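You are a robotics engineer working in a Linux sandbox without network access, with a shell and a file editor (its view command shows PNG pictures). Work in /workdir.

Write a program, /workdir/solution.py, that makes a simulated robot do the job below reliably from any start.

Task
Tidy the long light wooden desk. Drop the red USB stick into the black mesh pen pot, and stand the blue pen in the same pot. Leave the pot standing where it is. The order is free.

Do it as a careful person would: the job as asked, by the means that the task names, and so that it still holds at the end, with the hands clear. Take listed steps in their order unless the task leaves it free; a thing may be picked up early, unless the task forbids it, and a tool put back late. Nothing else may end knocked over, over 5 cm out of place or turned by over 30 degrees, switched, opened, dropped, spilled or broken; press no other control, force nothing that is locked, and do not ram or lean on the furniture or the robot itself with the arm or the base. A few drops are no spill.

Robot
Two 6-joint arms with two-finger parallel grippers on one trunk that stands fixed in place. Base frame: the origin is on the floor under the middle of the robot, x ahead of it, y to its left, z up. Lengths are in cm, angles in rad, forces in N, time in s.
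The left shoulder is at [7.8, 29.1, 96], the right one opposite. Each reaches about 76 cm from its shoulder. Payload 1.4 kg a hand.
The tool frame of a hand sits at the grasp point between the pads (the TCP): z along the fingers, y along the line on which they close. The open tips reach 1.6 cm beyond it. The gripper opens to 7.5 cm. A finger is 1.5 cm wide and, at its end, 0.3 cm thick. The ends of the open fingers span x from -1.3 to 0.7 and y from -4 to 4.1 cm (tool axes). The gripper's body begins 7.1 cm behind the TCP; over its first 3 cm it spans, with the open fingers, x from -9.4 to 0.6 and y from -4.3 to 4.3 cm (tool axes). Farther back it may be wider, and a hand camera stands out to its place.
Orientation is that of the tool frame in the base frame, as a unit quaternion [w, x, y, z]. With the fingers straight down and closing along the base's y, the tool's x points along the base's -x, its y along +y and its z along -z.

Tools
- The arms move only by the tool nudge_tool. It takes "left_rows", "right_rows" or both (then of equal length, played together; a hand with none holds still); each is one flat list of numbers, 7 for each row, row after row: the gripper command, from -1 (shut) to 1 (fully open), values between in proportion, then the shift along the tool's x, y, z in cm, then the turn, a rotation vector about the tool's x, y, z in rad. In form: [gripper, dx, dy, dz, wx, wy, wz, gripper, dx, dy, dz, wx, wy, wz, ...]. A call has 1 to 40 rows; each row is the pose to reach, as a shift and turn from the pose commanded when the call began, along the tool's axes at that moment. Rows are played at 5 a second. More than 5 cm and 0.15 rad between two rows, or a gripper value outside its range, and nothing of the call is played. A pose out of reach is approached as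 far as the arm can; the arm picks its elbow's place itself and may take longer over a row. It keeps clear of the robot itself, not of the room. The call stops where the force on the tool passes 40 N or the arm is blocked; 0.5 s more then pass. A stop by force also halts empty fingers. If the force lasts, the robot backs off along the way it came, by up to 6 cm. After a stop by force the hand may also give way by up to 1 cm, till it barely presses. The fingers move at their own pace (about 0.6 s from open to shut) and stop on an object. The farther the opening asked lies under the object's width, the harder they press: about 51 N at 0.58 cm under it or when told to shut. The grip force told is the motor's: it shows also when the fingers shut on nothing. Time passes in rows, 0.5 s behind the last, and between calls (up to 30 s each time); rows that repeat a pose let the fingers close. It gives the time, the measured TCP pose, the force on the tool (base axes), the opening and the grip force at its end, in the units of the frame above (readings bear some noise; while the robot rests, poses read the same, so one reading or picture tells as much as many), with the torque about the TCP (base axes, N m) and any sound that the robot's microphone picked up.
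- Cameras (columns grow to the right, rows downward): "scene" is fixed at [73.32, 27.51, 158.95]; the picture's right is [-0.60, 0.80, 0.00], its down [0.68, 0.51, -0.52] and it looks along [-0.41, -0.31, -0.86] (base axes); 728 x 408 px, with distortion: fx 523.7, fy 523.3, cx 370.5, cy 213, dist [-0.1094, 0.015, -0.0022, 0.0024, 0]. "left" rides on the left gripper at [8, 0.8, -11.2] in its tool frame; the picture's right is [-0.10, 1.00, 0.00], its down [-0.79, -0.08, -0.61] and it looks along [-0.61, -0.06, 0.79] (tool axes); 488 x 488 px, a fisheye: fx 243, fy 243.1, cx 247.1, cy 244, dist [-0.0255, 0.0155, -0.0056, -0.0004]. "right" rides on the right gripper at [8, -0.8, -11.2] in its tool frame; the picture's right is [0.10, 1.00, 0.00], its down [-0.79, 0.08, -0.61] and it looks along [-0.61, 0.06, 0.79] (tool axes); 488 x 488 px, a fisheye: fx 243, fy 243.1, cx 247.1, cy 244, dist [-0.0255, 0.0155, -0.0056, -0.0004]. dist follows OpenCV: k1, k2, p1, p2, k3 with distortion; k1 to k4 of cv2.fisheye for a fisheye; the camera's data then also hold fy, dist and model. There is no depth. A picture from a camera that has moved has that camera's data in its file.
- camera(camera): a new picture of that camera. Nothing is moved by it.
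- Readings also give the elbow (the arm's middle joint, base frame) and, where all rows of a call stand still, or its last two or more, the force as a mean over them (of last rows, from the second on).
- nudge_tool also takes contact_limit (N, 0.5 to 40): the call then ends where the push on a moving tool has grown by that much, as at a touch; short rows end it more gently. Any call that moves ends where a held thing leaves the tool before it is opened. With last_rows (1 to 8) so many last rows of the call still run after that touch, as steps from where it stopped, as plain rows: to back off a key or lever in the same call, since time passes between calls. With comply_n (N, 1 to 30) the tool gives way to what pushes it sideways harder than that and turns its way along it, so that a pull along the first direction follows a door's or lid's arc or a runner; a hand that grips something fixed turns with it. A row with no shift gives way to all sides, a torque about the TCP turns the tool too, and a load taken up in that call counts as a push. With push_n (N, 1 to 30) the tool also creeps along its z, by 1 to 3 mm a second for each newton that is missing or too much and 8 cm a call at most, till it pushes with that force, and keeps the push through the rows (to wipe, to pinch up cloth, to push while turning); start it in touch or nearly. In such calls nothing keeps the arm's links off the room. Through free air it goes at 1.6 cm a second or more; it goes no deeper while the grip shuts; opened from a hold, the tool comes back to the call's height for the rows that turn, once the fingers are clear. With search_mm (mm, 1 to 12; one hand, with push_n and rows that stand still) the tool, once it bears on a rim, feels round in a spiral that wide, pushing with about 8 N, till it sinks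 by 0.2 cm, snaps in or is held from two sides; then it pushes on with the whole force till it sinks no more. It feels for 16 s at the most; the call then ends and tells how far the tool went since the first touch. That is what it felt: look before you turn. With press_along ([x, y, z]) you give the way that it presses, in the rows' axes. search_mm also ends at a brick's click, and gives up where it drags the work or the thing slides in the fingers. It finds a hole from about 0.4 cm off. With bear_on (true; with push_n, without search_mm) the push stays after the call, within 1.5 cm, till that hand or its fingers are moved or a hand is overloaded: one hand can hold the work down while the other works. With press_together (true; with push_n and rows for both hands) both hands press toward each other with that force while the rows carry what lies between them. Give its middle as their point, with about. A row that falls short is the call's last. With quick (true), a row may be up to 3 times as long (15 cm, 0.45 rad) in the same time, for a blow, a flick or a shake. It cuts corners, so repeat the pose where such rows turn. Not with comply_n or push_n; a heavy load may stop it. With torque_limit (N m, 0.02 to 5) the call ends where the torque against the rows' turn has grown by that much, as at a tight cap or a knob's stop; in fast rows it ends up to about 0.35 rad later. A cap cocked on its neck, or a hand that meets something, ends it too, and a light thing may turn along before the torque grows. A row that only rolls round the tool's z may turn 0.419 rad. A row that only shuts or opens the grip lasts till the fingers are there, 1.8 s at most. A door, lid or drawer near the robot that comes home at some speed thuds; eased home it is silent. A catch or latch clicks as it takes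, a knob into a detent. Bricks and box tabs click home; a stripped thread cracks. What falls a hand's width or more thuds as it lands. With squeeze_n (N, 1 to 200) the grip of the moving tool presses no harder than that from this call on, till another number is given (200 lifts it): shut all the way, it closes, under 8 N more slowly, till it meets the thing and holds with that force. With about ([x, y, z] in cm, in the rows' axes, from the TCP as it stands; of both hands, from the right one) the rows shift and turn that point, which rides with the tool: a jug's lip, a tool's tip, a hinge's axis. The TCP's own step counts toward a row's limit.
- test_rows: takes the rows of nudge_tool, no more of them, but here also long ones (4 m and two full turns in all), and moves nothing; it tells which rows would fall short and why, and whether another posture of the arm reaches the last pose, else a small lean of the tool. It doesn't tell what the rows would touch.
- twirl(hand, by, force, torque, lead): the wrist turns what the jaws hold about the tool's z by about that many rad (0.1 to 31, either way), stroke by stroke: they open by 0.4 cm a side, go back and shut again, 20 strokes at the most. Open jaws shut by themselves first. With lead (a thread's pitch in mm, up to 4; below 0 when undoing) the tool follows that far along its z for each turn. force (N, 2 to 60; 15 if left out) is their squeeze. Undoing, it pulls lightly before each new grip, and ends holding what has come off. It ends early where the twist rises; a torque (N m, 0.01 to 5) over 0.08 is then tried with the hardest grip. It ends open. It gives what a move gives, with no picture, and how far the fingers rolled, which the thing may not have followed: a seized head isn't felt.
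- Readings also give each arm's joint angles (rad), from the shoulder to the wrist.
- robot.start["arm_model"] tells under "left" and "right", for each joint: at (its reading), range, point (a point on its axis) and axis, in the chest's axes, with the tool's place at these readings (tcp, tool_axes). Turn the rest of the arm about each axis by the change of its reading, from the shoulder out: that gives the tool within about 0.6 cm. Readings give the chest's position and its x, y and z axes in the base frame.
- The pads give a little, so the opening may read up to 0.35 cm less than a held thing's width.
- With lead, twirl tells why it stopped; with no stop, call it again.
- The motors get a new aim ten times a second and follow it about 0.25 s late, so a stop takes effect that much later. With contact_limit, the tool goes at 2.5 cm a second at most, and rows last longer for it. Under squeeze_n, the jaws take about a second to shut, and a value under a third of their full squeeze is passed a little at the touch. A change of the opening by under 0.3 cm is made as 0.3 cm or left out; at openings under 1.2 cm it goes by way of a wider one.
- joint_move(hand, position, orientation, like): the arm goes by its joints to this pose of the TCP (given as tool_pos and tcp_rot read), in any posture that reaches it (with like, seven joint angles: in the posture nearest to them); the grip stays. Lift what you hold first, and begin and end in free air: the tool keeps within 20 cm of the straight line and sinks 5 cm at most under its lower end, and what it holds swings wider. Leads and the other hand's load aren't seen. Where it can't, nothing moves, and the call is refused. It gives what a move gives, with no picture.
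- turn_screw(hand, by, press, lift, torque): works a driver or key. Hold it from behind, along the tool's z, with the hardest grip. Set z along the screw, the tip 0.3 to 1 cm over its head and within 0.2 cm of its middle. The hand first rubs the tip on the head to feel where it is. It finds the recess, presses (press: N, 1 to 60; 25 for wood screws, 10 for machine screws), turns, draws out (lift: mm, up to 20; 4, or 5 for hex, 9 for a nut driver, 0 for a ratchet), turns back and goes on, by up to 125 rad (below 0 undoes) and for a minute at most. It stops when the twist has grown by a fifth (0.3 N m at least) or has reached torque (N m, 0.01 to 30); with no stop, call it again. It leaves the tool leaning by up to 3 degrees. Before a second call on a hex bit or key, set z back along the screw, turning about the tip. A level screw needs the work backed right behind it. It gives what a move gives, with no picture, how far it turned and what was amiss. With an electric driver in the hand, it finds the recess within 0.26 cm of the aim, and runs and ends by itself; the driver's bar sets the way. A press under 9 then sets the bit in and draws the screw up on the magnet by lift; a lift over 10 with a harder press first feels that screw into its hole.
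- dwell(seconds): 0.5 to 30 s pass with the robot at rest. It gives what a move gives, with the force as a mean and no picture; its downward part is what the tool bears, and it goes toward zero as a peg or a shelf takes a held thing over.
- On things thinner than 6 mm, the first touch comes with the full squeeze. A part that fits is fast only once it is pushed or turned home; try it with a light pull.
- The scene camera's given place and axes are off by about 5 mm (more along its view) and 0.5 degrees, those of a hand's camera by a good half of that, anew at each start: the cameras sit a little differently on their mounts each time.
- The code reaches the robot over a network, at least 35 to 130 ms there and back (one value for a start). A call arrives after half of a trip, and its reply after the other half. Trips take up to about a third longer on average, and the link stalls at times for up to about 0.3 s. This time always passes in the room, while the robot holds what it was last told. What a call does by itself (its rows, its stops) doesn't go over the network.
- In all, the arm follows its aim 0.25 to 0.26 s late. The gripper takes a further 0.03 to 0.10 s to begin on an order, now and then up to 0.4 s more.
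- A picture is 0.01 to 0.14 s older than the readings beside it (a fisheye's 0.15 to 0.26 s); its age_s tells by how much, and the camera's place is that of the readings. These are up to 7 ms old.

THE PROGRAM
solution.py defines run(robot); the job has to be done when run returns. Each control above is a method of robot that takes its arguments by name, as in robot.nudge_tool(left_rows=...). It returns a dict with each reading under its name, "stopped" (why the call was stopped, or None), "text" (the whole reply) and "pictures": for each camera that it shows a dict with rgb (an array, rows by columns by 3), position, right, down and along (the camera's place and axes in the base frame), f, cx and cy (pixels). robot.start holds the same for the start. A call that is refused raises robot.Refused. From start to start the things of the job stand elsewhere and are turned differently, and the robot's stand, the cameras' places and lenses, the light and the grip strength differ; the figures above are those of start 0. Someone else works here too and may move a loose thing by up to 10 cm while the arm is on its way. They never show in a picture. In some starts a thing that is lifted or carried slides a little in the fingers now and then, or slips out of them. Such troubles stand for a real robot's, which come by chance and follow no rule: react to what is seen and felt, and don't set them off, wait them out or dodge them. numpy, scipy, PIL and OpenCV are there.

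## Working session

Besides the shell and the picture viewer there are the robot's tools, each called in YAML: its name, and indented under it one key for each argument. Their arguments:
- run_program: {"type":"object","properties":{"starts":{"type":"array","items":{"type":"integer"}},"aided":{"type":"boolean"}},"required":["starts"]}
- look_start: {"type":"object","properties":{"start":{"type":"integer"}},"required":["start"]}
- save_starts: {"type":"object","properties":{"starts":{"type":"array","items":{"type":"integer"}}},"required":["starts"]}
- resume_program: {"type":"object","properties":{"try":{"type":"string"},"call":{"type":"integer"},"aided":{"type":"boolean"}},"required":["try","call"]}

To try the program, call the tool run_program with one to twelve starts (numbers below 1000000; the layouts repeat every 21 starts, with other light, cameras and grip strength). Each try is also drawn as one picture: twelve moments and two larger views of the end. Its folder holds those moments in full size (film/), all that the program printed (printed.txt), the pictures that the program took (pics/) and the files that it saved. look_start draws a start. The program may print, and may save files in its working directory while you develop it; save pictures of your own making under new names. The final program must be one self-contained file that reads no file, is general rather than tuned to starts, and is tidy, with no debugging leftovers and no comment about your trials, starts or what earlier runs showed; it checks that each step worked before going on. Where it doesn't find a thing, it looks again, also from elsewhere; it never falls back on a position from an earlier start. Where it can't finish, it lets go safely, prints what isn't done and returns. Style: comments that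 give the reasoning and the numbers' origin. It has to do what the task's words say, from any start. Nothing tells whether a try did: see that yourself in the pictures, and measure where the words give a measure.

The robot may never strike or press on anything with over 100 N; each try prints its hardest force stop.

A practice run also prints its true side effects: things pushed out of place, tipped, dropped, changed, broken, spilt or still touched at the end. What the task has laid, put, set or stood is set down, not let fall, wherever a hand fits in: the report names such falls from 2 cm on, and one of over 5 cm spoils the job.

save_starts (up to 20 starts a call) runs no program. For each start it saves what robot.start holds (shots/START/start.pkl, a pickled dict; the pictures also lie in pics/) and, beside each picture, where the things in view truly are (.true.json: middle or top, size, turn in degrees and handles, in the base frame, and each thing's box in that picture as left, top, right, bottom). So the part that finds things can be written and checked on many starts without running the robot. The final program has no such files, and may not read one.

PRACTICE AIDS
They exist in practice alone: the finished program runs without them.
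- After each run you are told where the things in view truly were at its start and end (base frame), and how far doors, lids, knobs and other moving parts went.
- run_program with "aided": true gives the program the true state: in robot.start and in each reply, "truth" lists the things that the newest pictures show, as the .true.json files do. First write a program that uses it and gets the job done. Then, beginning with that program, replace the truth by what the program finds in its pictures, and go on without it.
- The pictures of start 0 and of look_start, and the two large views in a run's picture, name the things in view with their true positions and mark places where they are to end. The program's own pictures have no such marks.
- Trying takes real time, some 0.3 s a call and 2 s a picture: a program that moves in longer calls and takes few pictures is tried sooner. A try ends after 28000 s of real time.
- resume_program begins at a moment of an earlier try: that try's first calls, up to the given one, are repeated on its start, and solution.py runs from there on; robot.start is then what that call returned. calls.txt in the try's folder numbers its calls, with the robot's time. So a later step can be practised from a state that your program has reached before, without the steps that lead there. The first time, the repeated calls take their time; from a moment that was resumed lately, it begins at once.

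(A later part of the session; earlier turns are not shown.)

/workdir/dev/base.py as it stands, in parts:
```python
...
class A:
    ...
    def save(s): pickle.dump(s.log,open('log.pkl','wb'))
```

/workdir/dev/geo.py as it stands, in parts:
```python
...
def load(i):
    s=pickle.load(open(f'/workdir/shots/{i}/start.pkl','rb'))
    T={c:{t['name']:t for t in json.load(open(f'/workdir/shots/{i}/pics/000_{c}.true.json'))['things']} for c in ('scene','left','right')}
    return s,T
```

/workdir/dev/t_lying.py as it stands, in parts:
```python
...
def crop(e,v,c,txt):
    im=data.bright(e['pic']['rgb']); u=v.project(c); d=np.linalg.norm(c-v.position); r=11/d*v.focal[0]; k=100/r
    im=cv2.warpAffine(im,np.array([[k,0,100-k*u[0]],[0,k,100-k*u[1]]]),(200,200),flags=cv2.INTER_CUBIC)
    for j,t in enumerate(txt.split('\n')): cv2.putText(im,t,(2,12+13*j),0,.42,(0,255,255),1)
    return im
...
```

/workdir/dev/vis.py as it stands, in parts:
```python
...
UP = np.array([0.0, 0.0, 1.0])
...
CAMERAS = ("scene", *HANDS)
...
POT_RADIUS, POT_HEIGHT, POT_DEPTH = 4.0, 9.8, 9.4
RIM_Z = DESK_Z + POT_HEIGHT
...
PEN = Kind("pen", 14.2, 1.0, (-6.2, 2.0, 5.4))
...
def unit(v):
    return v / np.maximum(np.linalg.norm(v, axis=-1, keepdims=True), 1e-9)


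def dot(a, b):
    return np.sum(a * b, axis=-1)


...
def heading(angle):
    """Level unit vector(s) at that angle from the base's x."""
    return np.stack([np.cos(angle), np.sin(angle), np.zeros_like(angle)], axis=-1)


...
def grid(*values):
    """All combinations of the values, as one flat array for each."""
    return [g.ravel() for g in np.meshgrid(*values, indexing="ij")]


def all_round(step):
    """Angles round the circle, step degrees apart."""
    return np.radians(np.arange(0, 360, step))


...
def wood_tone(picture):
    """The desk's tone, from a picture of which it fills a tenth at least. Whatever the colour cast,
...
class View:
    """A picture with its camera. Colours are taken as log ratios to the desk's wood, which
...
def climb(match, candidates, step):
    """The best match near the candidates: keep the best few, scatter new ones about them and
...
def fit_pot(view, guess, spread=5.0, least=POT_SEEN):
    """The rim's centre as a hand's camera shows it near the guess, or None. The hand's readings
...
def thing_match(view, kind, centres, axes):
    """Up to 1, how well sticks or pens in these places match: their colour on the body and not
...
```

View /workdir/runs/029_start601/film.png

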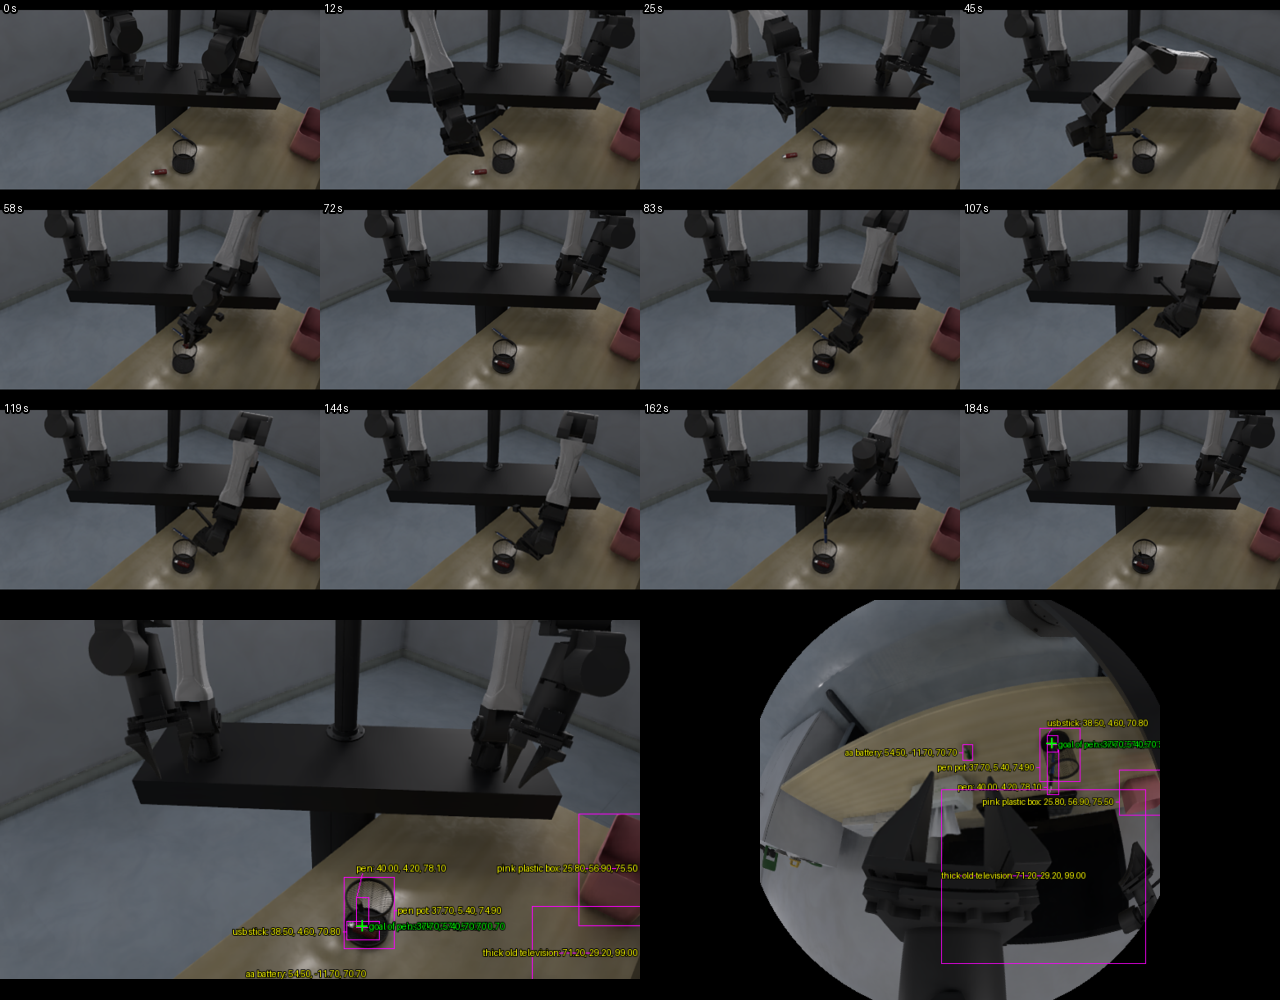

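View /workdir/runs/029_start610/film.png

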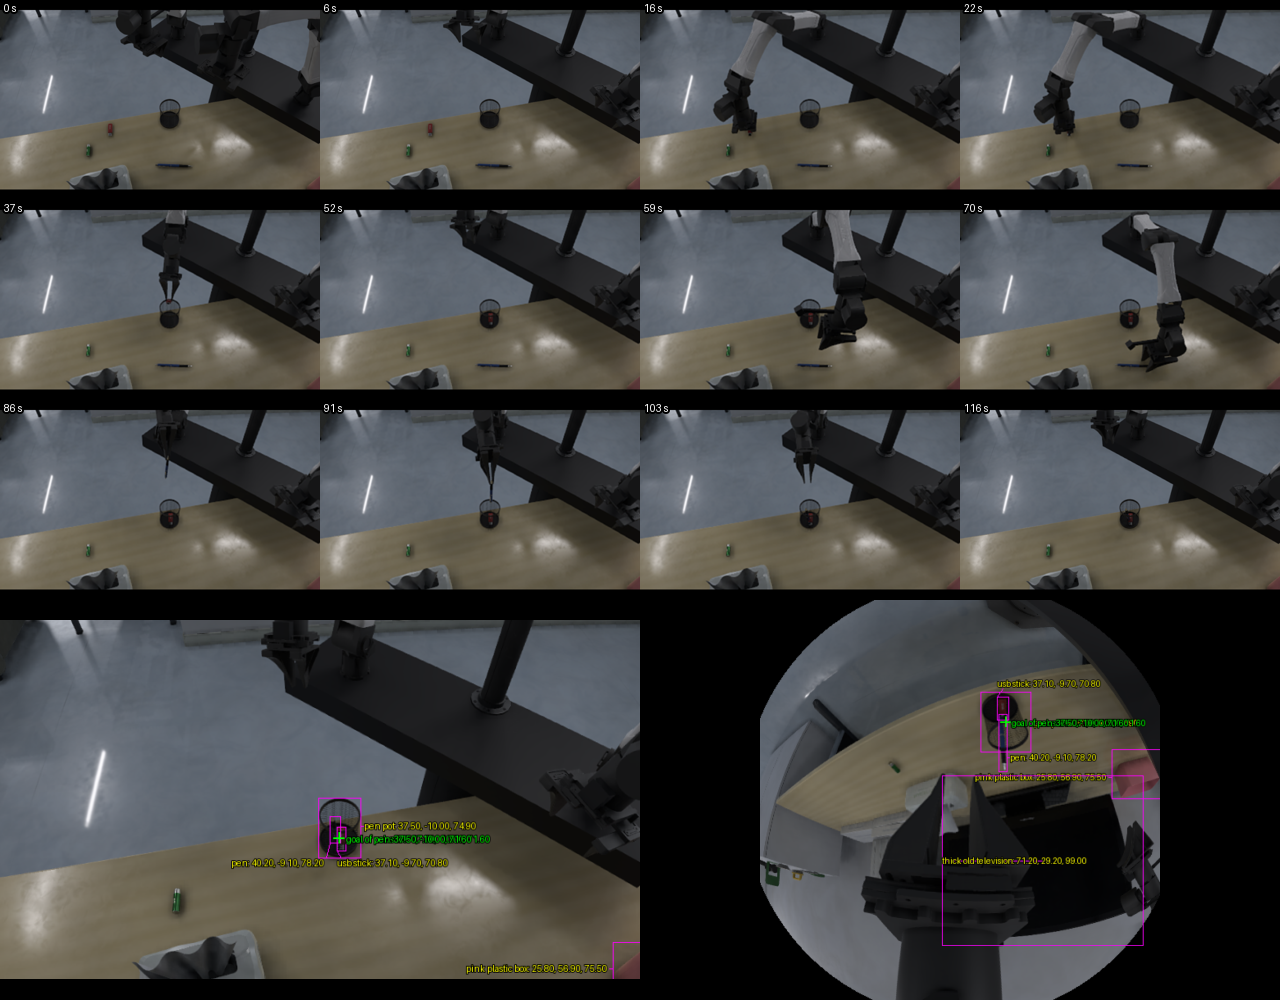

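run_program:
  starts: [612,613,614,615,616,617,618,619,620,621,622,623]

```text
start 612: the program ran to its end; ended at 107 s after 75 calls; force stops 0; side effects: none; picture: runs/030_start612/film.png
truly, at the start (base frame, cm): usb stick middle [51.1, -13.4, 70.4], turned -25.0 degrees; pen pot middle [39.0, -6.9, 74.9], turned -57.0 degrees; pen middle [23.5, 7.3, 70.5], turned -8.0 degrees; aa battery middle [51.9, -24.0, 70.7], turned 45.0 degrees
truly, at the end (base frame, cm): usb stick middle [39.9, -6.9, 70.8], turned 74.0 degrees; pen pot middle [39.0, -6.9, 74.9], turned -57.0 degrees; pen middle [39.0, -7.6, 76.2], turned -64.0 degrees; aa battery middle [51.9, -24.0, 70.7], turned 45.0 degrees; pink plastic box middle [25.8, 56.9, 75.5], turned 53.0 degrees; thick old television middle [71.2, 29.2, 99.0], turned -40.0 degrees
The USB stick is in the pot.
The pen is in the pot.

start 613: the program ran to its end; ended at 114 s after 74 calls; force stops 0; side effects: none; picture: runs/030_start613/film.png
truly, at the start (base frame, cm): usb stick middle [57.6, -26.2, 70.4], turned -69.0 degrees; pen pot middle [61.2, -3.0, 74.9], turned -98.0 degrees; pen middle [40.9, 2.6, 70.5], turned 15.0 degrees
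truly, at the end (base frame, cm): usb stick middle [62.1, -4.4, 71.3], turned -151.0 degrees; pen pot middle [61.3, -2.9, 74.9], turned -98.0 degrees; pen middle [61.8, -3.3, 76.3], turned -35.0 degrees; pink plastic box middle [29.4, 53.4, 75.5], turned 53.0 degrees
The USB stick is in the pot.
The pen is in the pot.

start 614: the program ran to its end; ended at 152 s after 105 calls; force stops 0; side effects: none; picture: runs/030_start614/film.png
truly, at the start (base frame, cm): usb stick middle [47.5, -4.4, 70.4], turned 54.0 degrees; pen pot middle [37.5, -11.4, 74.9], turned 154.0 degrees; pen middle [20.5, 9.9, 70.5], turned 118.0 degrees; aa battery middle [59.0, -16.1, 70.7], turned 45.0 degrees; thick old television middle [67.7, 32.7, 99.0], turned -40.0 degrees
truly, at the end (base frame, cm): usb stick middle [36.9, -12.2, 70.8], turned -46.0 degrees; pen pot middle [37.6, -11.4, 74.9], turned 154.0 degrees; pen middle [38.0, -11.7, 76.3], turned 120.0 degrees; thick old television middle [67.7, 32.7, 99.0], turned -40.0 degrees; pink plastic box middle [22.3, 60.5, 75.5], turned 53.0 degrees; aa battery middle [59.0, -16.1, 70.7], turned 45.0 degrees
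The USB stick: it slipped out of the fingers.
The USB stick is in the pot.
The pen: it slipped out of the fingers.
The pen is in the pot.

start 615: the program ran to its end; ended at 116 s after 83 calls; force stops 0; side effects: none; picture: runs/030_start615/film.png
truly, at the start (base frame, cm): usb stick middle [56.8, -29.3, 70.4], turned -179.0 degrees; pen pot middle [46.1, -16.0, 74.9], turned 7.0 degrees; pen middle [34.2, -2.7, 70.5], turned -11.0 degrees; aa battery middle [67.5, -24.7, 70.7], turned 45.0 degrees
truly, at the end (base frame, cm): usb stick middle [46.5, -16.3, 70.8], turned -113.0 degrees; pen pot middle [46.1, -16.0, 74.9], turned 7.0 degrees; pen middle [46.6, -16.5, 76.3], turned -14.0 degrees; pink plastic box middle [25.8, 56.9, 75.5], turned 53.0 degrees; thick old television middle [71.2, 29.2, 99.0], turned -40.0 degrees
The USB stick is in the pot.
The pen: it was moved while the hand came down.
The pen is in the pot.

start 616: the program ran to its end; ended at 120 s after 80 calls; force stops 0; side effects: none; picture: runs/030_start616/film.png
truly, at the start (base frame, cm): usb stick middle [51.8, -15.4, 70.4], turned -7.0 degrees; pen pot middle [41.5, -0.2, 74.9], turned -51.0 degrees; pen middle [39.2, 12.7, 70.5], turned 78.0 degrees
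truly, at the end (base frame, cm): usb stick middle [42.2, -1.2, 70.8], turned 117.0 degrees; pen pot middle [42.0, -0.6, 74.9], turned -51.0 degrees; pen middle [43.5, -2.4, 77.9], turned -41.0 degrees; pink plastic box middle [29.4, 60.5, 75.5], turned 53.0 degrees
The USB stick is in the pot.
The pen is in the pot.

start 617: the program ran to its end; ended at 126 s after 83 calls; force stops 0; side effects: none; picture: runs/030_start617/film.png
truly, at the start (base frame, cm): usb stick middle [53.7, -16.6, 70.4], turned -24.0 degrees; pen pot middle [52.3, -4.4, 74.9], turned 50.0 degrees; pen middle [34.1, 20.5, 70.5], turned 81.0 degrees; thick old television middle [67.7, 32.7, 99.0], turned -40.0 degrees
truly, at the end (base frame, cm): usb stick middle [53.0, -5.2, 70.8], turned 41.0 degrees; pen pot middle [52.3, -4.4, 74.9], turned 50.0 degrees; pen middle [54.1, -6.0, 78.1], turned -44.0 degrees; thick old television middle [67.7, 32.7, 99.0], turned -40.0 degrees; pink plastic box middle [22.3, 60.5, 75.5], turned 53.0 degrees; aa battery middle [61.2, -18.3, 70.7], turned 45.0 degrees
The USB stick is in the pot.
The pen: it was moved while the hand came down.
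The pen is in the pot.

start 618: the program ran to its end; ended at 117 s after 80 calls; force stops 0; side effects: none; picture: runs/030_start618/film.png
truly, at the start (base frame, cm): usb stick middle [57.2, -24.5, 70.4], turned -94.0 degrees; pen pot middle [50.1, -9.0, 74.9], turned -147.0 degrees; pen middle [43.1, 10.7, 70.5], turned 6.0 degrees
truly, at the end (base frame, cm): usb stick middle [50.8, -9.9, 70.8], turned 26.0 degrees; pen pot middle [50.1, -9.0, 74.9], turned -147.0 degrees; pen middle [51.3, -11.2, 78.0], turned -61.0 degrees; pink plastic box middle [25.8, 56.9, 75.5], turned 53.0 degrees; thick old television middle [71.2, 29.2, 99.0], turned -40.0 degrees
The USB stick is in the pot.
The pen is in the pot.

start 619: the program ran to its end; ended at 214 s after 118 calls; force stops 0; side effects: none; picture: runs/030_start619/film.png
truly, at the start (base frame, cm): usb stick middle [56.1, -11.4, 70.4], turned -39.0 degrees; pen pot middle [57.0, 4.2, 74.9], turned 99.0 degrees; pen middle [36.6, 4.9, 70.5], turned -41.0 degrees
truly, at the end (base frame, cm): usb stick middle [56.4, 5.2, 70.8], turned -156.0 degrees; pen pot middle [57.1, 4.2, 74.9], turned 99.0 degrees; pen middle [56.4, 3.7, 76.3], turned -176.0 degrees; thick old television middle [71.2, 36.3, 99.0], turned -40.0 degrees
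The USB stick is in the pot.
The pen: no hand has room to take it.
The pen: it does not show under the hand.
The pen is in the pot.

start 620: the program ran to its end; ended at 123 s after 81 calls; force stops 0; side effects: none; picture: runs/030_start620/film.png
truly, at the start (base frame, cm): usb stick middle [59.6, -12.2, 70.4], turned -50.0 degrees; pen pot middle [45.0, -0.6, 74.9], turned -25.0 degrees; pen middle [31.5, 3.2, 70.5], turned 76.0 degrees
truly, at the end (base frame, cm): usb stick middle [44.8, -1.4, 71.3], turned 17.0 degrees; pen pot middle [45.0, -0.6, 74.9], turned -25.0 degrees; pen middle [45.1, -1.1, 76.3], turned 126.0 degrees; pink plastic box middle [29.4, 53.4, 75.5], turned 53.0 degrees; aa battery middle [59.6, -23.4, 70.7], turned 45.0 degrees
The USB stick: it does not show under the hand.
The USB stick is in the pot.
The pen is in the pot.

start 621: the program ran to its end; ended at 105 s after 76 calls; force stops 0; side effects: none; picture: runs/030_start621/film.png
truly, at the start (base frame, cm): usb stick middle [56.3, -10.9, 70.4], turned -5.0 degrees; pen pot middle [53.0, -0.9, 74.9], turned -6.0 degrees; pen middle [62.0, 12.6, 70.5], turned 116.0 degrees
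truly, at the end (base frame, cm): usb stick middle [53.1, -1.4, 70.8], turned -163.0 degrees; pen pot middle [53.1, -0.9, 74.9], turned -6.0 degrees; pen middle [55.0, -2.4, 78.1], turned -35.0 degrees
The USB stick is in the pot.
The pen is in the pot.

start 622: the program ran to its end; ended at 117 s after 80 calls; force stops 0; side effects: none; picture: runs/030_start622/film.png
truly, at the start (base frame, cm): usb stick middle [41.7, -3.3, 70.4], turned -80.0 degrees; pen pot middle [37.7, 5.4, 74.9], turned 33.0 degrees; pen middle [25.1, 5.7, 70.5], turned 46.0 degrees; aa battery middle [54.5, -11.7, 70.7], turned 45.0 degrees
truly, at the end (base frame, cm): usb stick middle [37.8, 6.2, 70.8], turned 32.0 degrees; pen pot middle [37.7, 5.4, 74.9], turned 33.0 degrees; pen middle [39.4, 3.9, 77.9], turned -40.0 degrees; pink plastic box middle [25.8, 56.9, 75.5], turned 53.0 degrees; aa battery middle [54.5, -11.7, 70.7], turned 45.0 degrees; thick old television middle [71.2, 29.2, 99.0], turned -40.0 degrees
The USB stick is in the pot.
The pen is in the pot.

start 623: the program ran to its end; ended at 118 s after 82 calls; force stops 0; side effects: none; picture: runs/030_start623/film.png
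truly, at the start (base frame, cm): usb stick middle [49.7, -1.6, 70.4], turned -107.0 degrees; pen pot middle [31.7, -3.3, 74.9], turned 34.0 degrees; pen middle [28.0, 15.8, 70.5], turned 36.0 degrees; aa battery middle [52.7, -9.8, 70.7], turned 45.0 degrees
truly, at the end (base frame, cm): usb stick middle [31.6, -3.0, 70.8], turned 139.0 degrees; pen pot middle [31.8, -3.3, 74.9], turned 34.0 degrees; pen middle [32.2, -3.9, 76.2], turned -60.0 degrees; pink plastic box middle [29.4, 53.4, 75.5], turned 53.0 degrees; aa battery middle [52.7, -9.8, 70.7], turned 45.0 degrees
The USB stick is in the pot.
The pen is in the pot.
```

View /workdir/runs/030_start616/film.png

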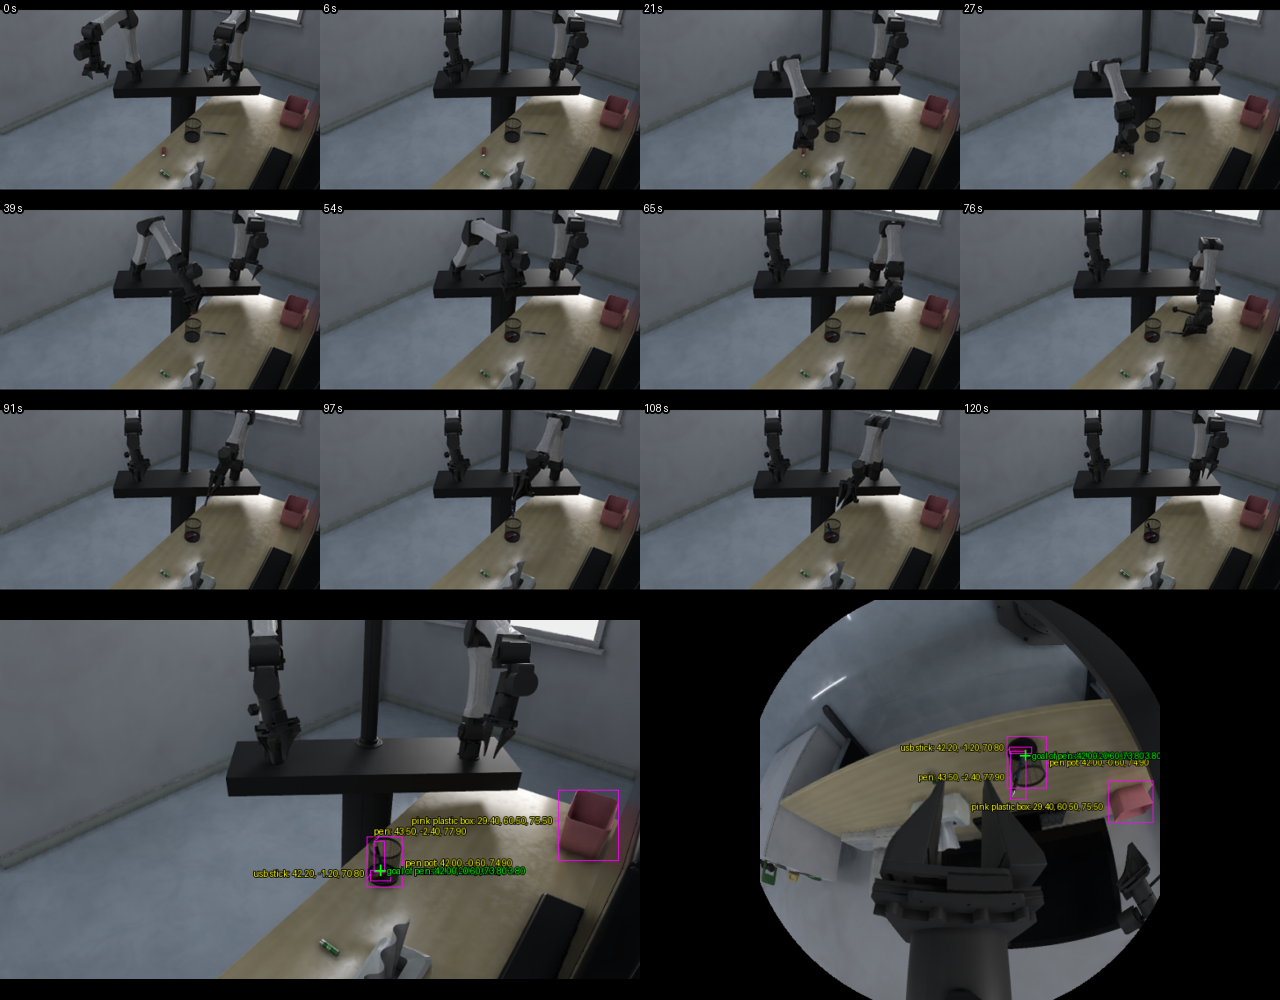

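View /workdir/runs/030_start619/film.png

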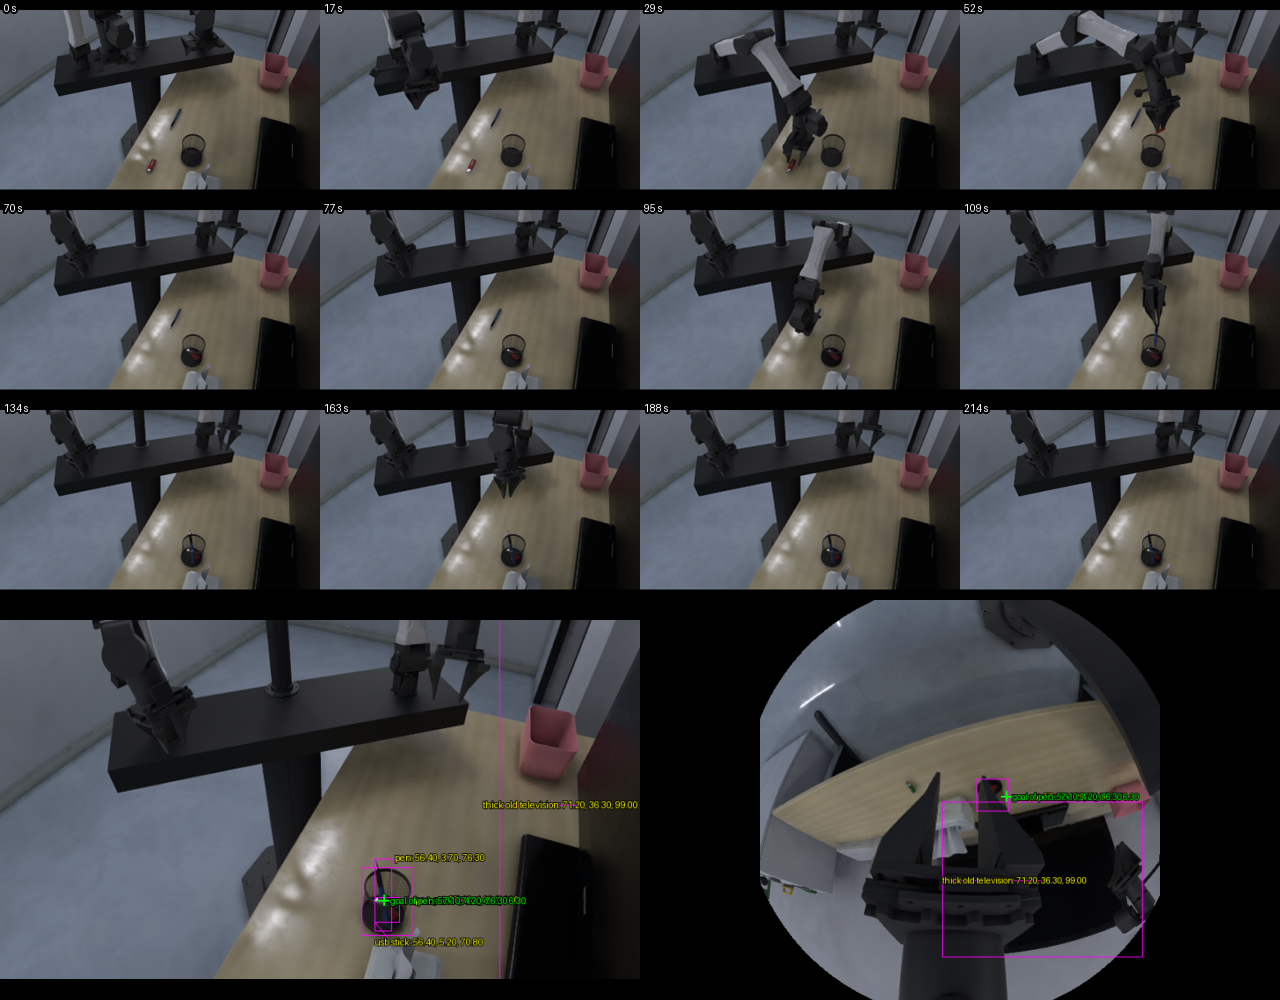

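```bash
cd /workdir/runs; ls 030_start616 030_start616/pics 030_start619/pics; cut -c1-170 030_start616/calls.txt | head -90
```

```text
030_start616:
calls.txt
film
film.png
pics
printed.txt
solution.py

030_start616/pics:
000_left.json
000_left.png
000_right.json
000_right.png
000_scene.json
000_scene.png
003_scene.json
003_scene.png
004_left.json
004_left.png
005_right.json
005_right.png
006_scene.json
006_scene.png
008_right.json
008_right.png
011_right.json
011_right.png
015_right.json
015_right.png
031_right.json
031_right.png
036_right.json
036_right.png
043_right.json
043_right.png
046_right.json
046_right.png
048_scene.json
048_scene.png
051_left.json
051_left.png
055_left.json
055_left.png
070_left.json
070_left.png
074_left.json
074_left.png
076_left.json
076_left.png
080_left.json
080_left.png
092_left.json
092_left.png
095_left.json
095_left.png

030_start619/pics:
000_left.json
000_left.png
000_right.json
000_right.png
000_scene.json
000_scene.png
003_scene.json
003_scene.png
004_left.json
004_left.png
005_right.json
005_right.png
006_scene.json
006_scene.png
008_right.json
008_right.png
012_right.json
012_right.png
016_right.json
016_right.png
034_right.json
034_right.png
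040_right.json
040_right.png
050_right.json
050_right.png
054_left.json
054_left.png
057_scene.json
057_scene.png
059_left.json
059_left.png
063_left.json
063_left.png
076_left.json
076_left.png
079_left.json
079_left.png
081_left.json
081_left.png
085_left.json
085_left.png
098_left.json
098_left.png
100_left.json
100_left.png
102_left.json
102_left.png
108_right.json
108_right.png
112_right.json
112_right.png
115_left.json
115_left.png
118_left.json
118_left.png
120_left.json
120_left.png
122_left.json
122_left.png
126_right.json
126_right.png
129_left.json
129_left.png
133_right.json
133_right.png
136_right.json
136_right.png
138_right.json
138_right.png
142_left.json
142_left.png
1 2.2 s nudge_tool
2 4.5 s nudge_tool
3 4.5 s camera
4 4.7 s camera
5 4.8 s camera
6 5.5 s camera
7 9.6 s nudge_tool
8 9.7 s camera
9 16.1 s nudge_tool
10 16.2 s camera
11 17.7 s nudge_tool
12 19.5 s nudge_tool
13 20.3 s nudge_tool
14 20.4 s camera
15 21.3 s nudge_tool
16 22.1 s nudge_tool
17 22.9 s nudge_tool
18 24.4 s nudge_tool
19 25.1 s nudge_tool
20 25.9 s nudge_tool
21 26.8 s nudge_tool
22 27.6 s nudge_tool
23 30.4 s nudge_tool
24 31.8 s nudge_tool
25 34.2 s nudge_tool
26 37.8 s nudge_tool
27 37.9 s camera
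28 39.5 s nudge_tool
29 40.3 s nudge_tool
30 41.3 s nudge_tool
31 41.4 s camera
32 42.7 s nudge_tool
33 44.1 s nudge_tool
34 45.7 s nudge_tool
35 47.9 s nudge_tool
36 49.9 s nudge_tool
37 50.0 s camera
38 54.0 s nudge_tool
39 54.1 s camera
40 58.5 s nudge_tool
41 58.6 s camera
42 65.1 s nudge_tool
43 65.2 s camera
44 67.0 s nudge_tool
45 68.8 s nudge_tool
46 69.6 s nudge_tool
47 69.7 s camera
48 70.7 s nudge_tool
49 71.5 s nudge_tool
50 72.9 s nudge_tool
51 73.7 s nudge_tool
52 74.5 s nudge_tool
53 75.3 s nudge_tool
54 76.2 s nudge_tool
55 77.0 s nudge_tool
56 80.9 s nudge_tool
57 82.3 s nudge_tool
58 84.7 s nudge_tool
59 84.8 s camera
60 90.7 s nudge_tool
61 92.5 s nudge_tool
62 92.6 s camera
63 95.5 s nudge_tool
64 95.6 s camera
65 96.7 s nudge_tool
66 98.3 s nudge_tool
67 98.4 s camera
68 99.8 s nudge_tool
69 101.4 s nudge_tool
70 102.2 s nudge_tool
71 103.0 s nudge_tool
72 103.9 s nudge_tool
73 104.7 s nudge_tool
74 106.3 s nudge_tool
75 108.1 s nudge_tool
76 111.3 s nudge_tool
77 111.4 s camera
78 115.7 s nudge_tool
79 115.8 s camera
80 120.3 s nudge_tool
```

```bash
cd /workdir/runs/030_start619; python3 - <<'E'
from PIL import Image, ImageDraw
import glob,os
names=[f for f in sorted(glob.glob('pics/*.png')) if int(os.path.basename(f)[:3])>=98]
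print(names)
W=400
im=Image.new('RGB',(W*4,W*((len(names)+3)//4)))
for i,n in enumerate(names):
    p=Image.open(n).convert('RGB').resize((W,W)); ImageDraw.Draw(p).text((3,3),n,fill=(255,255,0))
    im.paste(p,(i%4*W,i//4*W))
im.save('/tmp/m619.png')
E
cat pics/098_left.json; ls /workdir/dev
```

```text
['pics/098_left.png', 'pics/100_left.png', 'pics/102_left.png', 'pics/108_right.png', 'pics/112_right.png', 'pics/115_left.png', 'pics/118_left.png', 'pics/120_left.png', 'pics/122_left.png', 'pics/126_right.png', 'pics/129_left.png', 'pics/133_right.png', 'pics/136_right.png', 'pics/138_right.png', 'pics/142_left.png']
{"position": [39.1, 17.42, 98.51], "right": [0.5689, 0.821, 0.0467], "down": [0.306, -0.264, 0.9147], "along": [0.7634, -0.5061, -0.4014], "f": 243.0, "cx": 247.1, "cy": 244.0, "fy": 243.1, "dist": [-0.0255, 0.0155, -0.0056, -0.0004], "model": "fisheye", "age_s": 0.204}aided_job.py
base.py
bench1.py
build.sh
cast.pkl
cast2.pkl
data.py
err.py
final.py
geo.py
harness.py
inject1.py
inject2.py
inject3.py
inject4.py
lib.py
margins.py
moved_a.txt
moves.py
none.pkl
none_b.txt
old
p0_head.py
p1_vision.py
p2_arm.py
p3_plan.py
p4_move.py
p5_job.py
push_a.txt
sheet.py
t_411.py
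t_411b.py
t_cast.py
t_cast2.py
t_cast3.py
t_cast4.py
t_desk.py
t_drift.py
t_hand.py
t_in.py
t_lying.py
t_map.py
t_moved.py
t_new.py
t_none.py
t_part.py
t_plan.py
t_pot.py
t_pot2.py
t_pot3.py
t_pot4.py
t_prof.py
t_push.py
t_push2.py
t_push3.py
t_refind.py
t_rel.py
t_rel2.py
t_slide.py
t_touch.py
t_tv.py
t_wood.py
trace.py
tri.py
vis.py
```

View /tmp/m619.png

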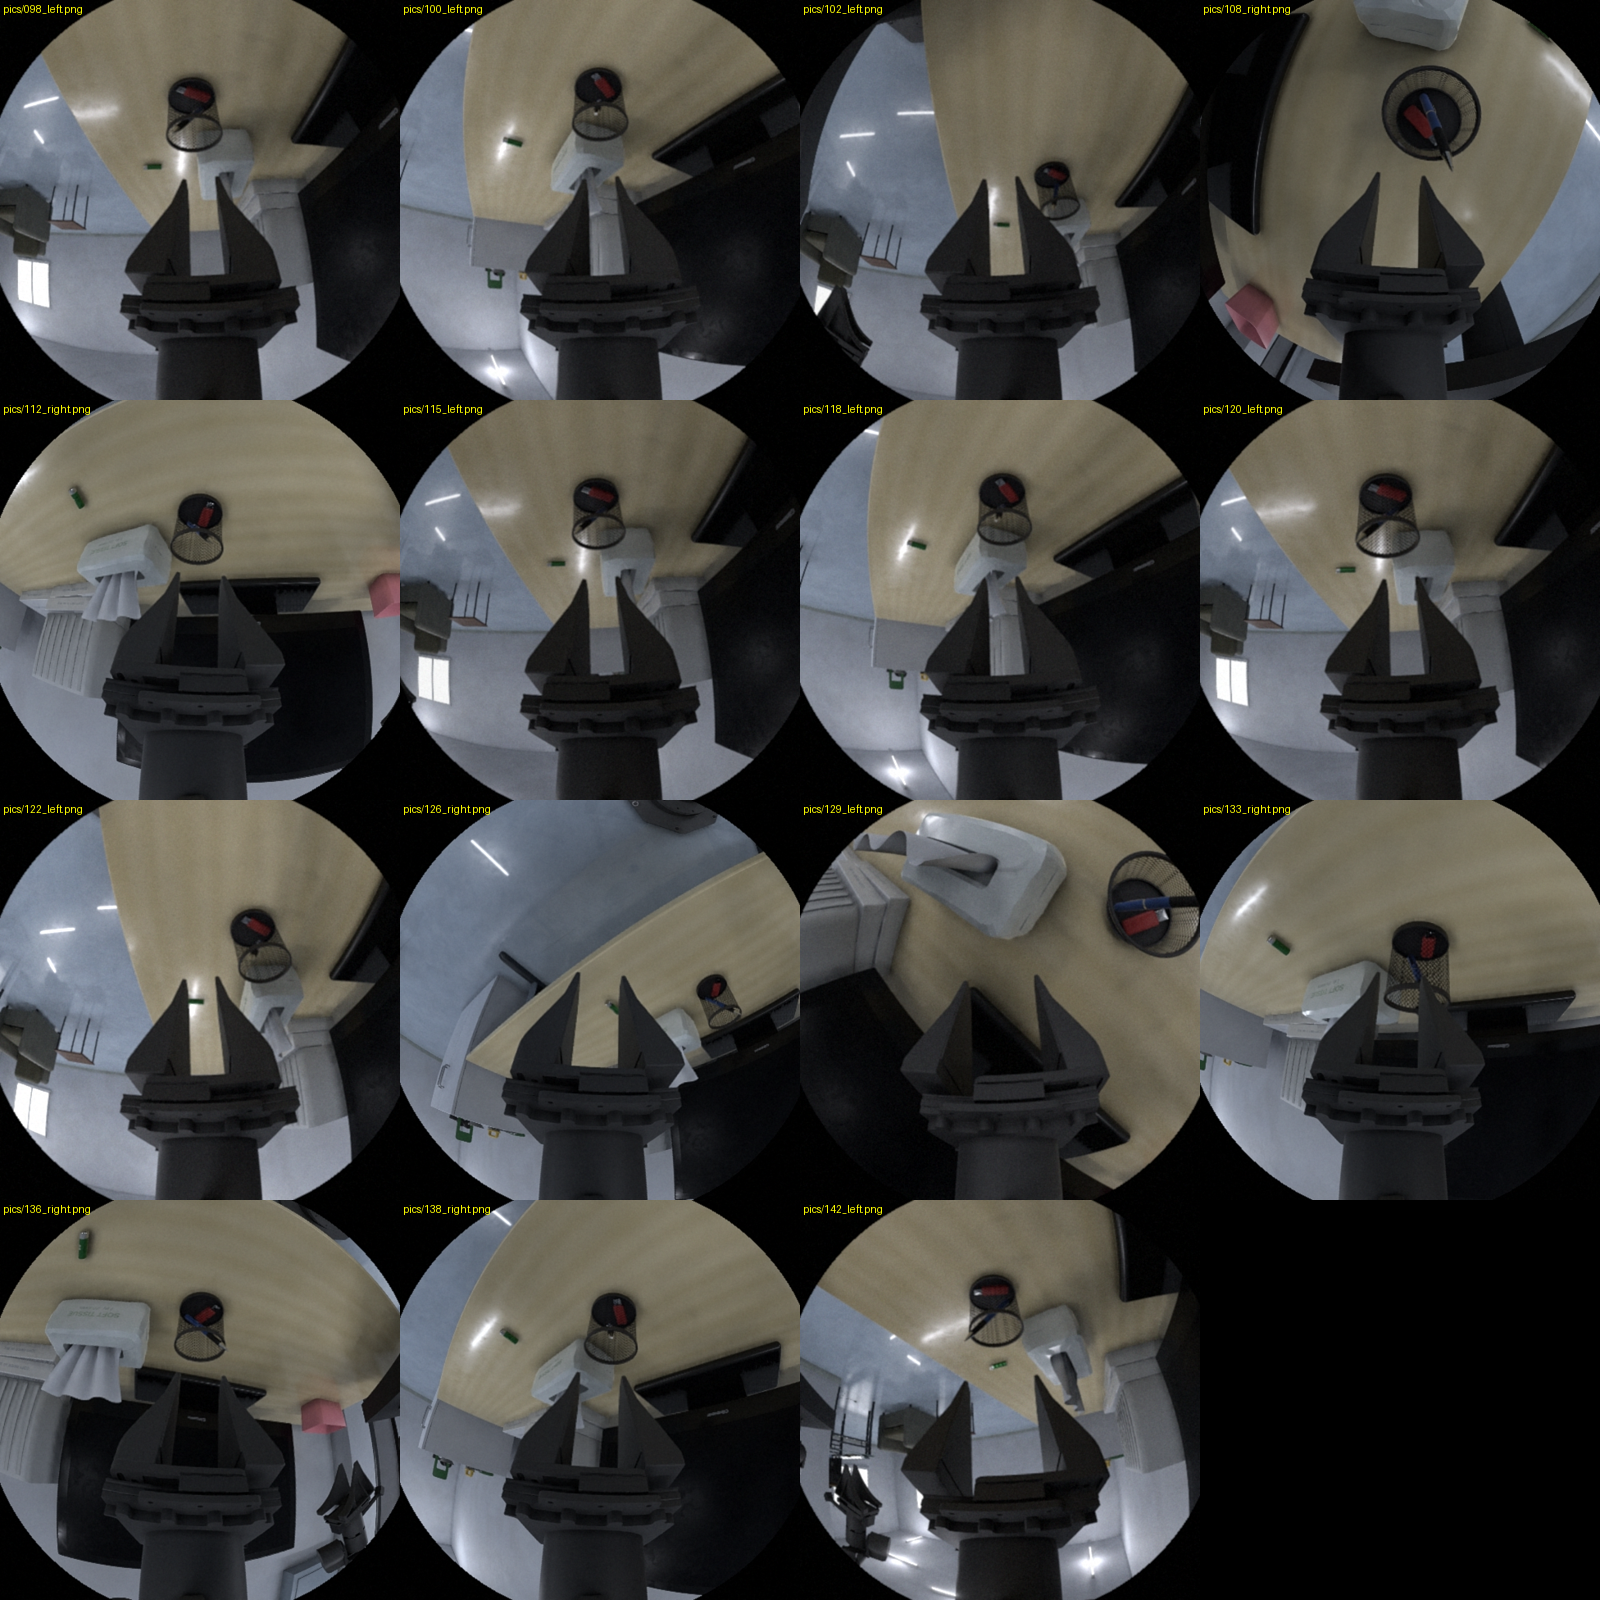

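```bash
cd /workdir/dev; cat data.py | head -60; cat t_in.py | head -60; ls ../runs/030_start616/film; python3 - <<'E'
from PIL import Image, ImageDraw
import glob,os
names=sorted(glob.glob('/workdir/runs/030_start616/film/*'))
ims=[]
for n in names:
    p=Image.open(n).convert('RGB'); print(n,p.size)
E
```

```text
import pickle,glob,json,numpy as np
def logs(pat='00[5-9]_*'):
    for d in sorted(glob.glob('/workdir/runs/'+pat)):
        try: L=pickle.load(open(d+'/log.pkl','rb'))
        except Exception: continue
        for i,e in enumerate(L):
            e['id']=d.split('/')[-1].replace('start','s')+f':{i}'; yield e
def shots():
    import geo
    for i in range(40):
        s,T=geo.load(i); t={}
        for c in T: t.update(T[c])
        for c,p in s['pictures'].items(): yield dict(id=f'shot{i}{c[0]}',tag='start',cam=c,pic=p,truth=t,seen=T[c],reading=s)
def tile(ims,cols,out='/workdir/pics/h.png'):
    import cv2
    h=max(i.shape[0] for i in ims); w=max(i.shape[1] for i in ims)
    ims=[np.pad(i,((0,h-i.shape[0]),(0,w-i.shape[1]),(0,0))) for i in ims]
    while len(ims)%cols: ims.append(ims[0]*0)
    cv2.imwrite(out,np.vstack([np.hstack(ims[i:i+cols]) for i in range(0,len(ims),cols)]))
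def bright(rgb,g=.7): return np.ascontiguousarray(np.clip(255*(rgb[...,::-1]/255.)**g,0,255).astype(np.uint8))
import data,numpy as np,sys
from vis import *
for e in data.logs('00[56]*'):
    if not(e['tag'].endswith('after') or e['tag'].endswith('rest') or (e['tag']=='survey')): continue
    if e['tag']=='survey' and e['id'][5:7] not in('s1',): continue
    v=View(e['pic']); T=np.array(e['truth']['pen pot']['centre']); T[2]=RIM_Z
    if e['cam']=='scene': rim,s=find_pot(v)
    else: p,s=fit_pot(v,T,2.5); rim=p[:3]
    tin=[int(np.hypot(*(np.array(e['truth'][n]['centre'])-T)[:2])<4) for n in('usb stick','pen')]
    L=[find_lying(v,k) for k in (USB,PEN)]
    print(f"{e['id']:11s}{e['cam'][0]} {e['tag']:9s} pot {s:.1f} d {np.linalg.norm(rim-T):4.1f} true {tin} usb {seen_in_pot(v,USB,rim):.1f} pen {seen_in_pot(v,PEN,rim):.2f} lying",' '.join(f"{sc:.2f}@{np.hypot(*(l.centre-rim)[:2]) if l else 0:.0f}" for l,sc in L))
00_0s.png
01_6s.png
02_21s.png
03_27s.png
04_39s.png
05_54s.png
06_65s.png
07_76s.png
08_91s.png
09_97s.png
10_108s.png
11_120s.png
/workdir/runs/030_start616/film/00_0s.png (640, 400)
/workdir/runs/030_start616/film/01_6s.png (640, 400)
/workdir/runs/030_start616/film/02_21s.png (640, 400)
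/workdir/runs/030_start616/film/03_27s.png (640, 400)
/workdir/runs/030_start616/film/04_39s.png (640, 400)
/workdir/runs/030_start616/film/05_54s.png (640, 400)
/workdir/runs/030_start616/film/06_65s.png (640, 400)
/workdir/runs/030_start616/film/07_76s.png (640, 400)
/workdir/runs/030_start616/film/08_91s.png (640, 400)
/workdir/runs/030_start616/film/09_97s.png (640, 400)
/workdir/runs/030_start616/film/10_108s.png (640, 400)
/workdir/runs/030_start616/film/11_120s.png (640, 400)
```

```bash
cd /workdir/dev; python3 - <<'E'
from PIL import Image, ImageDraw
import glob,os
names=sorted(glob.glob('/workdir/runs/030_start616/film/*'))
ims=[]
for n in [names[i] for i in (0,5,7,8,9,10,11)]:
    p=Image.open(n).convert('RGB').crop((345,205,425,295)).resize((400,450),Image.BICUBIC).point(lambda v:255*(v/255)**.7)
    d=ImageDraw.Draw(p); d.text((3,3),os.path.basename(n),fill=(255,255,0)); d.line((200,0,200,450),fill=(0,255,0)); d.line((0,340,400,340),fill=(0,255,0)); ims.append(p)
for n in ['074_left','076_left','080_left','092_left','095_left']:
    p=Image.open(f'/workdir/runs/030_start616/pics/{n}.png').convert('RGB').resize((400,400)); ImageDraw.Draw(p).text((3,3),n,fill=(255,255,0)); ims.append(p)
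im=Image.new('RGB',(1600,1350))
for i,p in enumerate(ims): im.paste(p,(i%4*400,i//4*450))
im.save('/tmp/m616.png')
E
cat > t_cone.py <<'E'
"""angle between the pen (as it ended) and the line of sight of each check picture, against the vote"""
import glob,json,re,os,sys,numpy as np
from PIL import Image
from vis import *
import vis
def pic(f):
    p=json.load(open(f[:-4]+'.json')); p['rgb']=np.array(Image.open(f).convert('RGB')); return p
def score(view,rim):
    floor=rim-POT_DEPTH*UP
    def st(stands):
        fa,ta,h,s=stands.T
        foot=floor+3.2*heading(fa)+np.outer(np.clip(h,0,2),UP); rising=unit(rim+3.2*heading(ta)-foot)
        return foot+rising*PEN.length/2,s[:,None]*rising
    stands=np.column_stack(grid(all_round(10),all_round(10),[0.2,1.2],[1,-1]))
    b,s=climb(lambda x:thing_match(view,PEN,*st(x)),stands,np.array([.1,.1,.3,0]))
    c,a=st(b[None]); return s,c[0],a[0]*np.sign(a[0,2])
if __name__=='__main__':
    d='/workdir/runs/030_start619/pics/'
    wood={c:wood_tone(pic(d+f'000_{c}.png')) for c in CAMERAS}
    pot=np.array([57.1,4.2,RIM_Z]); ax=np.array([np.cos(np.radians(-176))*.6,np.sin(np.radians(-176))*.6,.8])
    for f in sorted(glob.glob(d+'*.png')):
        n=os.path.basename(f)
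        if int(n[:3])<98: continue
        v=View(pic(f),wood[n[4:-4]]); rim=fit_pot(v,pot)
        if rim is None: print(n,'no pot'); continue
        s,c,a=score(v,rim)
        print(n,np.round(v.position),'off axis %.0f'%np.degrees(np.arccos(dot(unit(v.position-[56.4,3.7,76.3]),ax))),'score %.2f'%s,np.round(a,2))
E
python3 t_cone.py
```

```text
098_left.png [39. 17. 99.] off axis 28 score 0.23 [-0.49 -0.15  0.86]
100_left.png [36.  6. 99.] off axis 8 score 0.15 [-0.51 -0.18  0.84]
102_left.png [ 24.  14. 100.] off axis 23 score 0.33 [-0.05 -0.14  0.99]
108_right.png [54.  5. 98.] off axis 32 score 0.48 [0.56 0.04 0.83]
112_right.png [ 37.  -8. 100.] off axis 18 score 0.32 [-0.57  0.    0.82]
115_left.png [38. 18. 99.] off axis 28 score 0.22 [-0.49 -0.2   0.85]
118_left.png [35.  6. 99.] off axis 9 score 0.15 [-0.05  0.06  1.  ]
120_left.png [41. 17. 95.] off axis 31 score 0.26 [-0.5  -0.18  0.85]
122_left.png [ 35.   9. 100.] off axis 12 score 0.15 [ 0.02 -0.1   0.99]
126_right.png [ 31. -26. 100.] off axis 39 score 0.45 [-0.54 -0.03  0.84]
129_left.png [62.  7. 96.] off axis 54 score 0.69 [-0.56 -0.04  0.83]
133_right.png [36. -4. 89.] off axis 26 score 0.46 [-0.57 -0.05  0.82]
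136_right.png [ 46. -17. 100.] off axis 38 score 0.47 [-0.55 -0.06  0.83]
138_right.png [ 34.   3. 100.] off axis 7 score 0.16 [ 0.07 -0.06  1.  ]
142_left.png [ 47.  24. 100.] off axis 44 score 0.50 [-0.54 -0.16  0.83]
```

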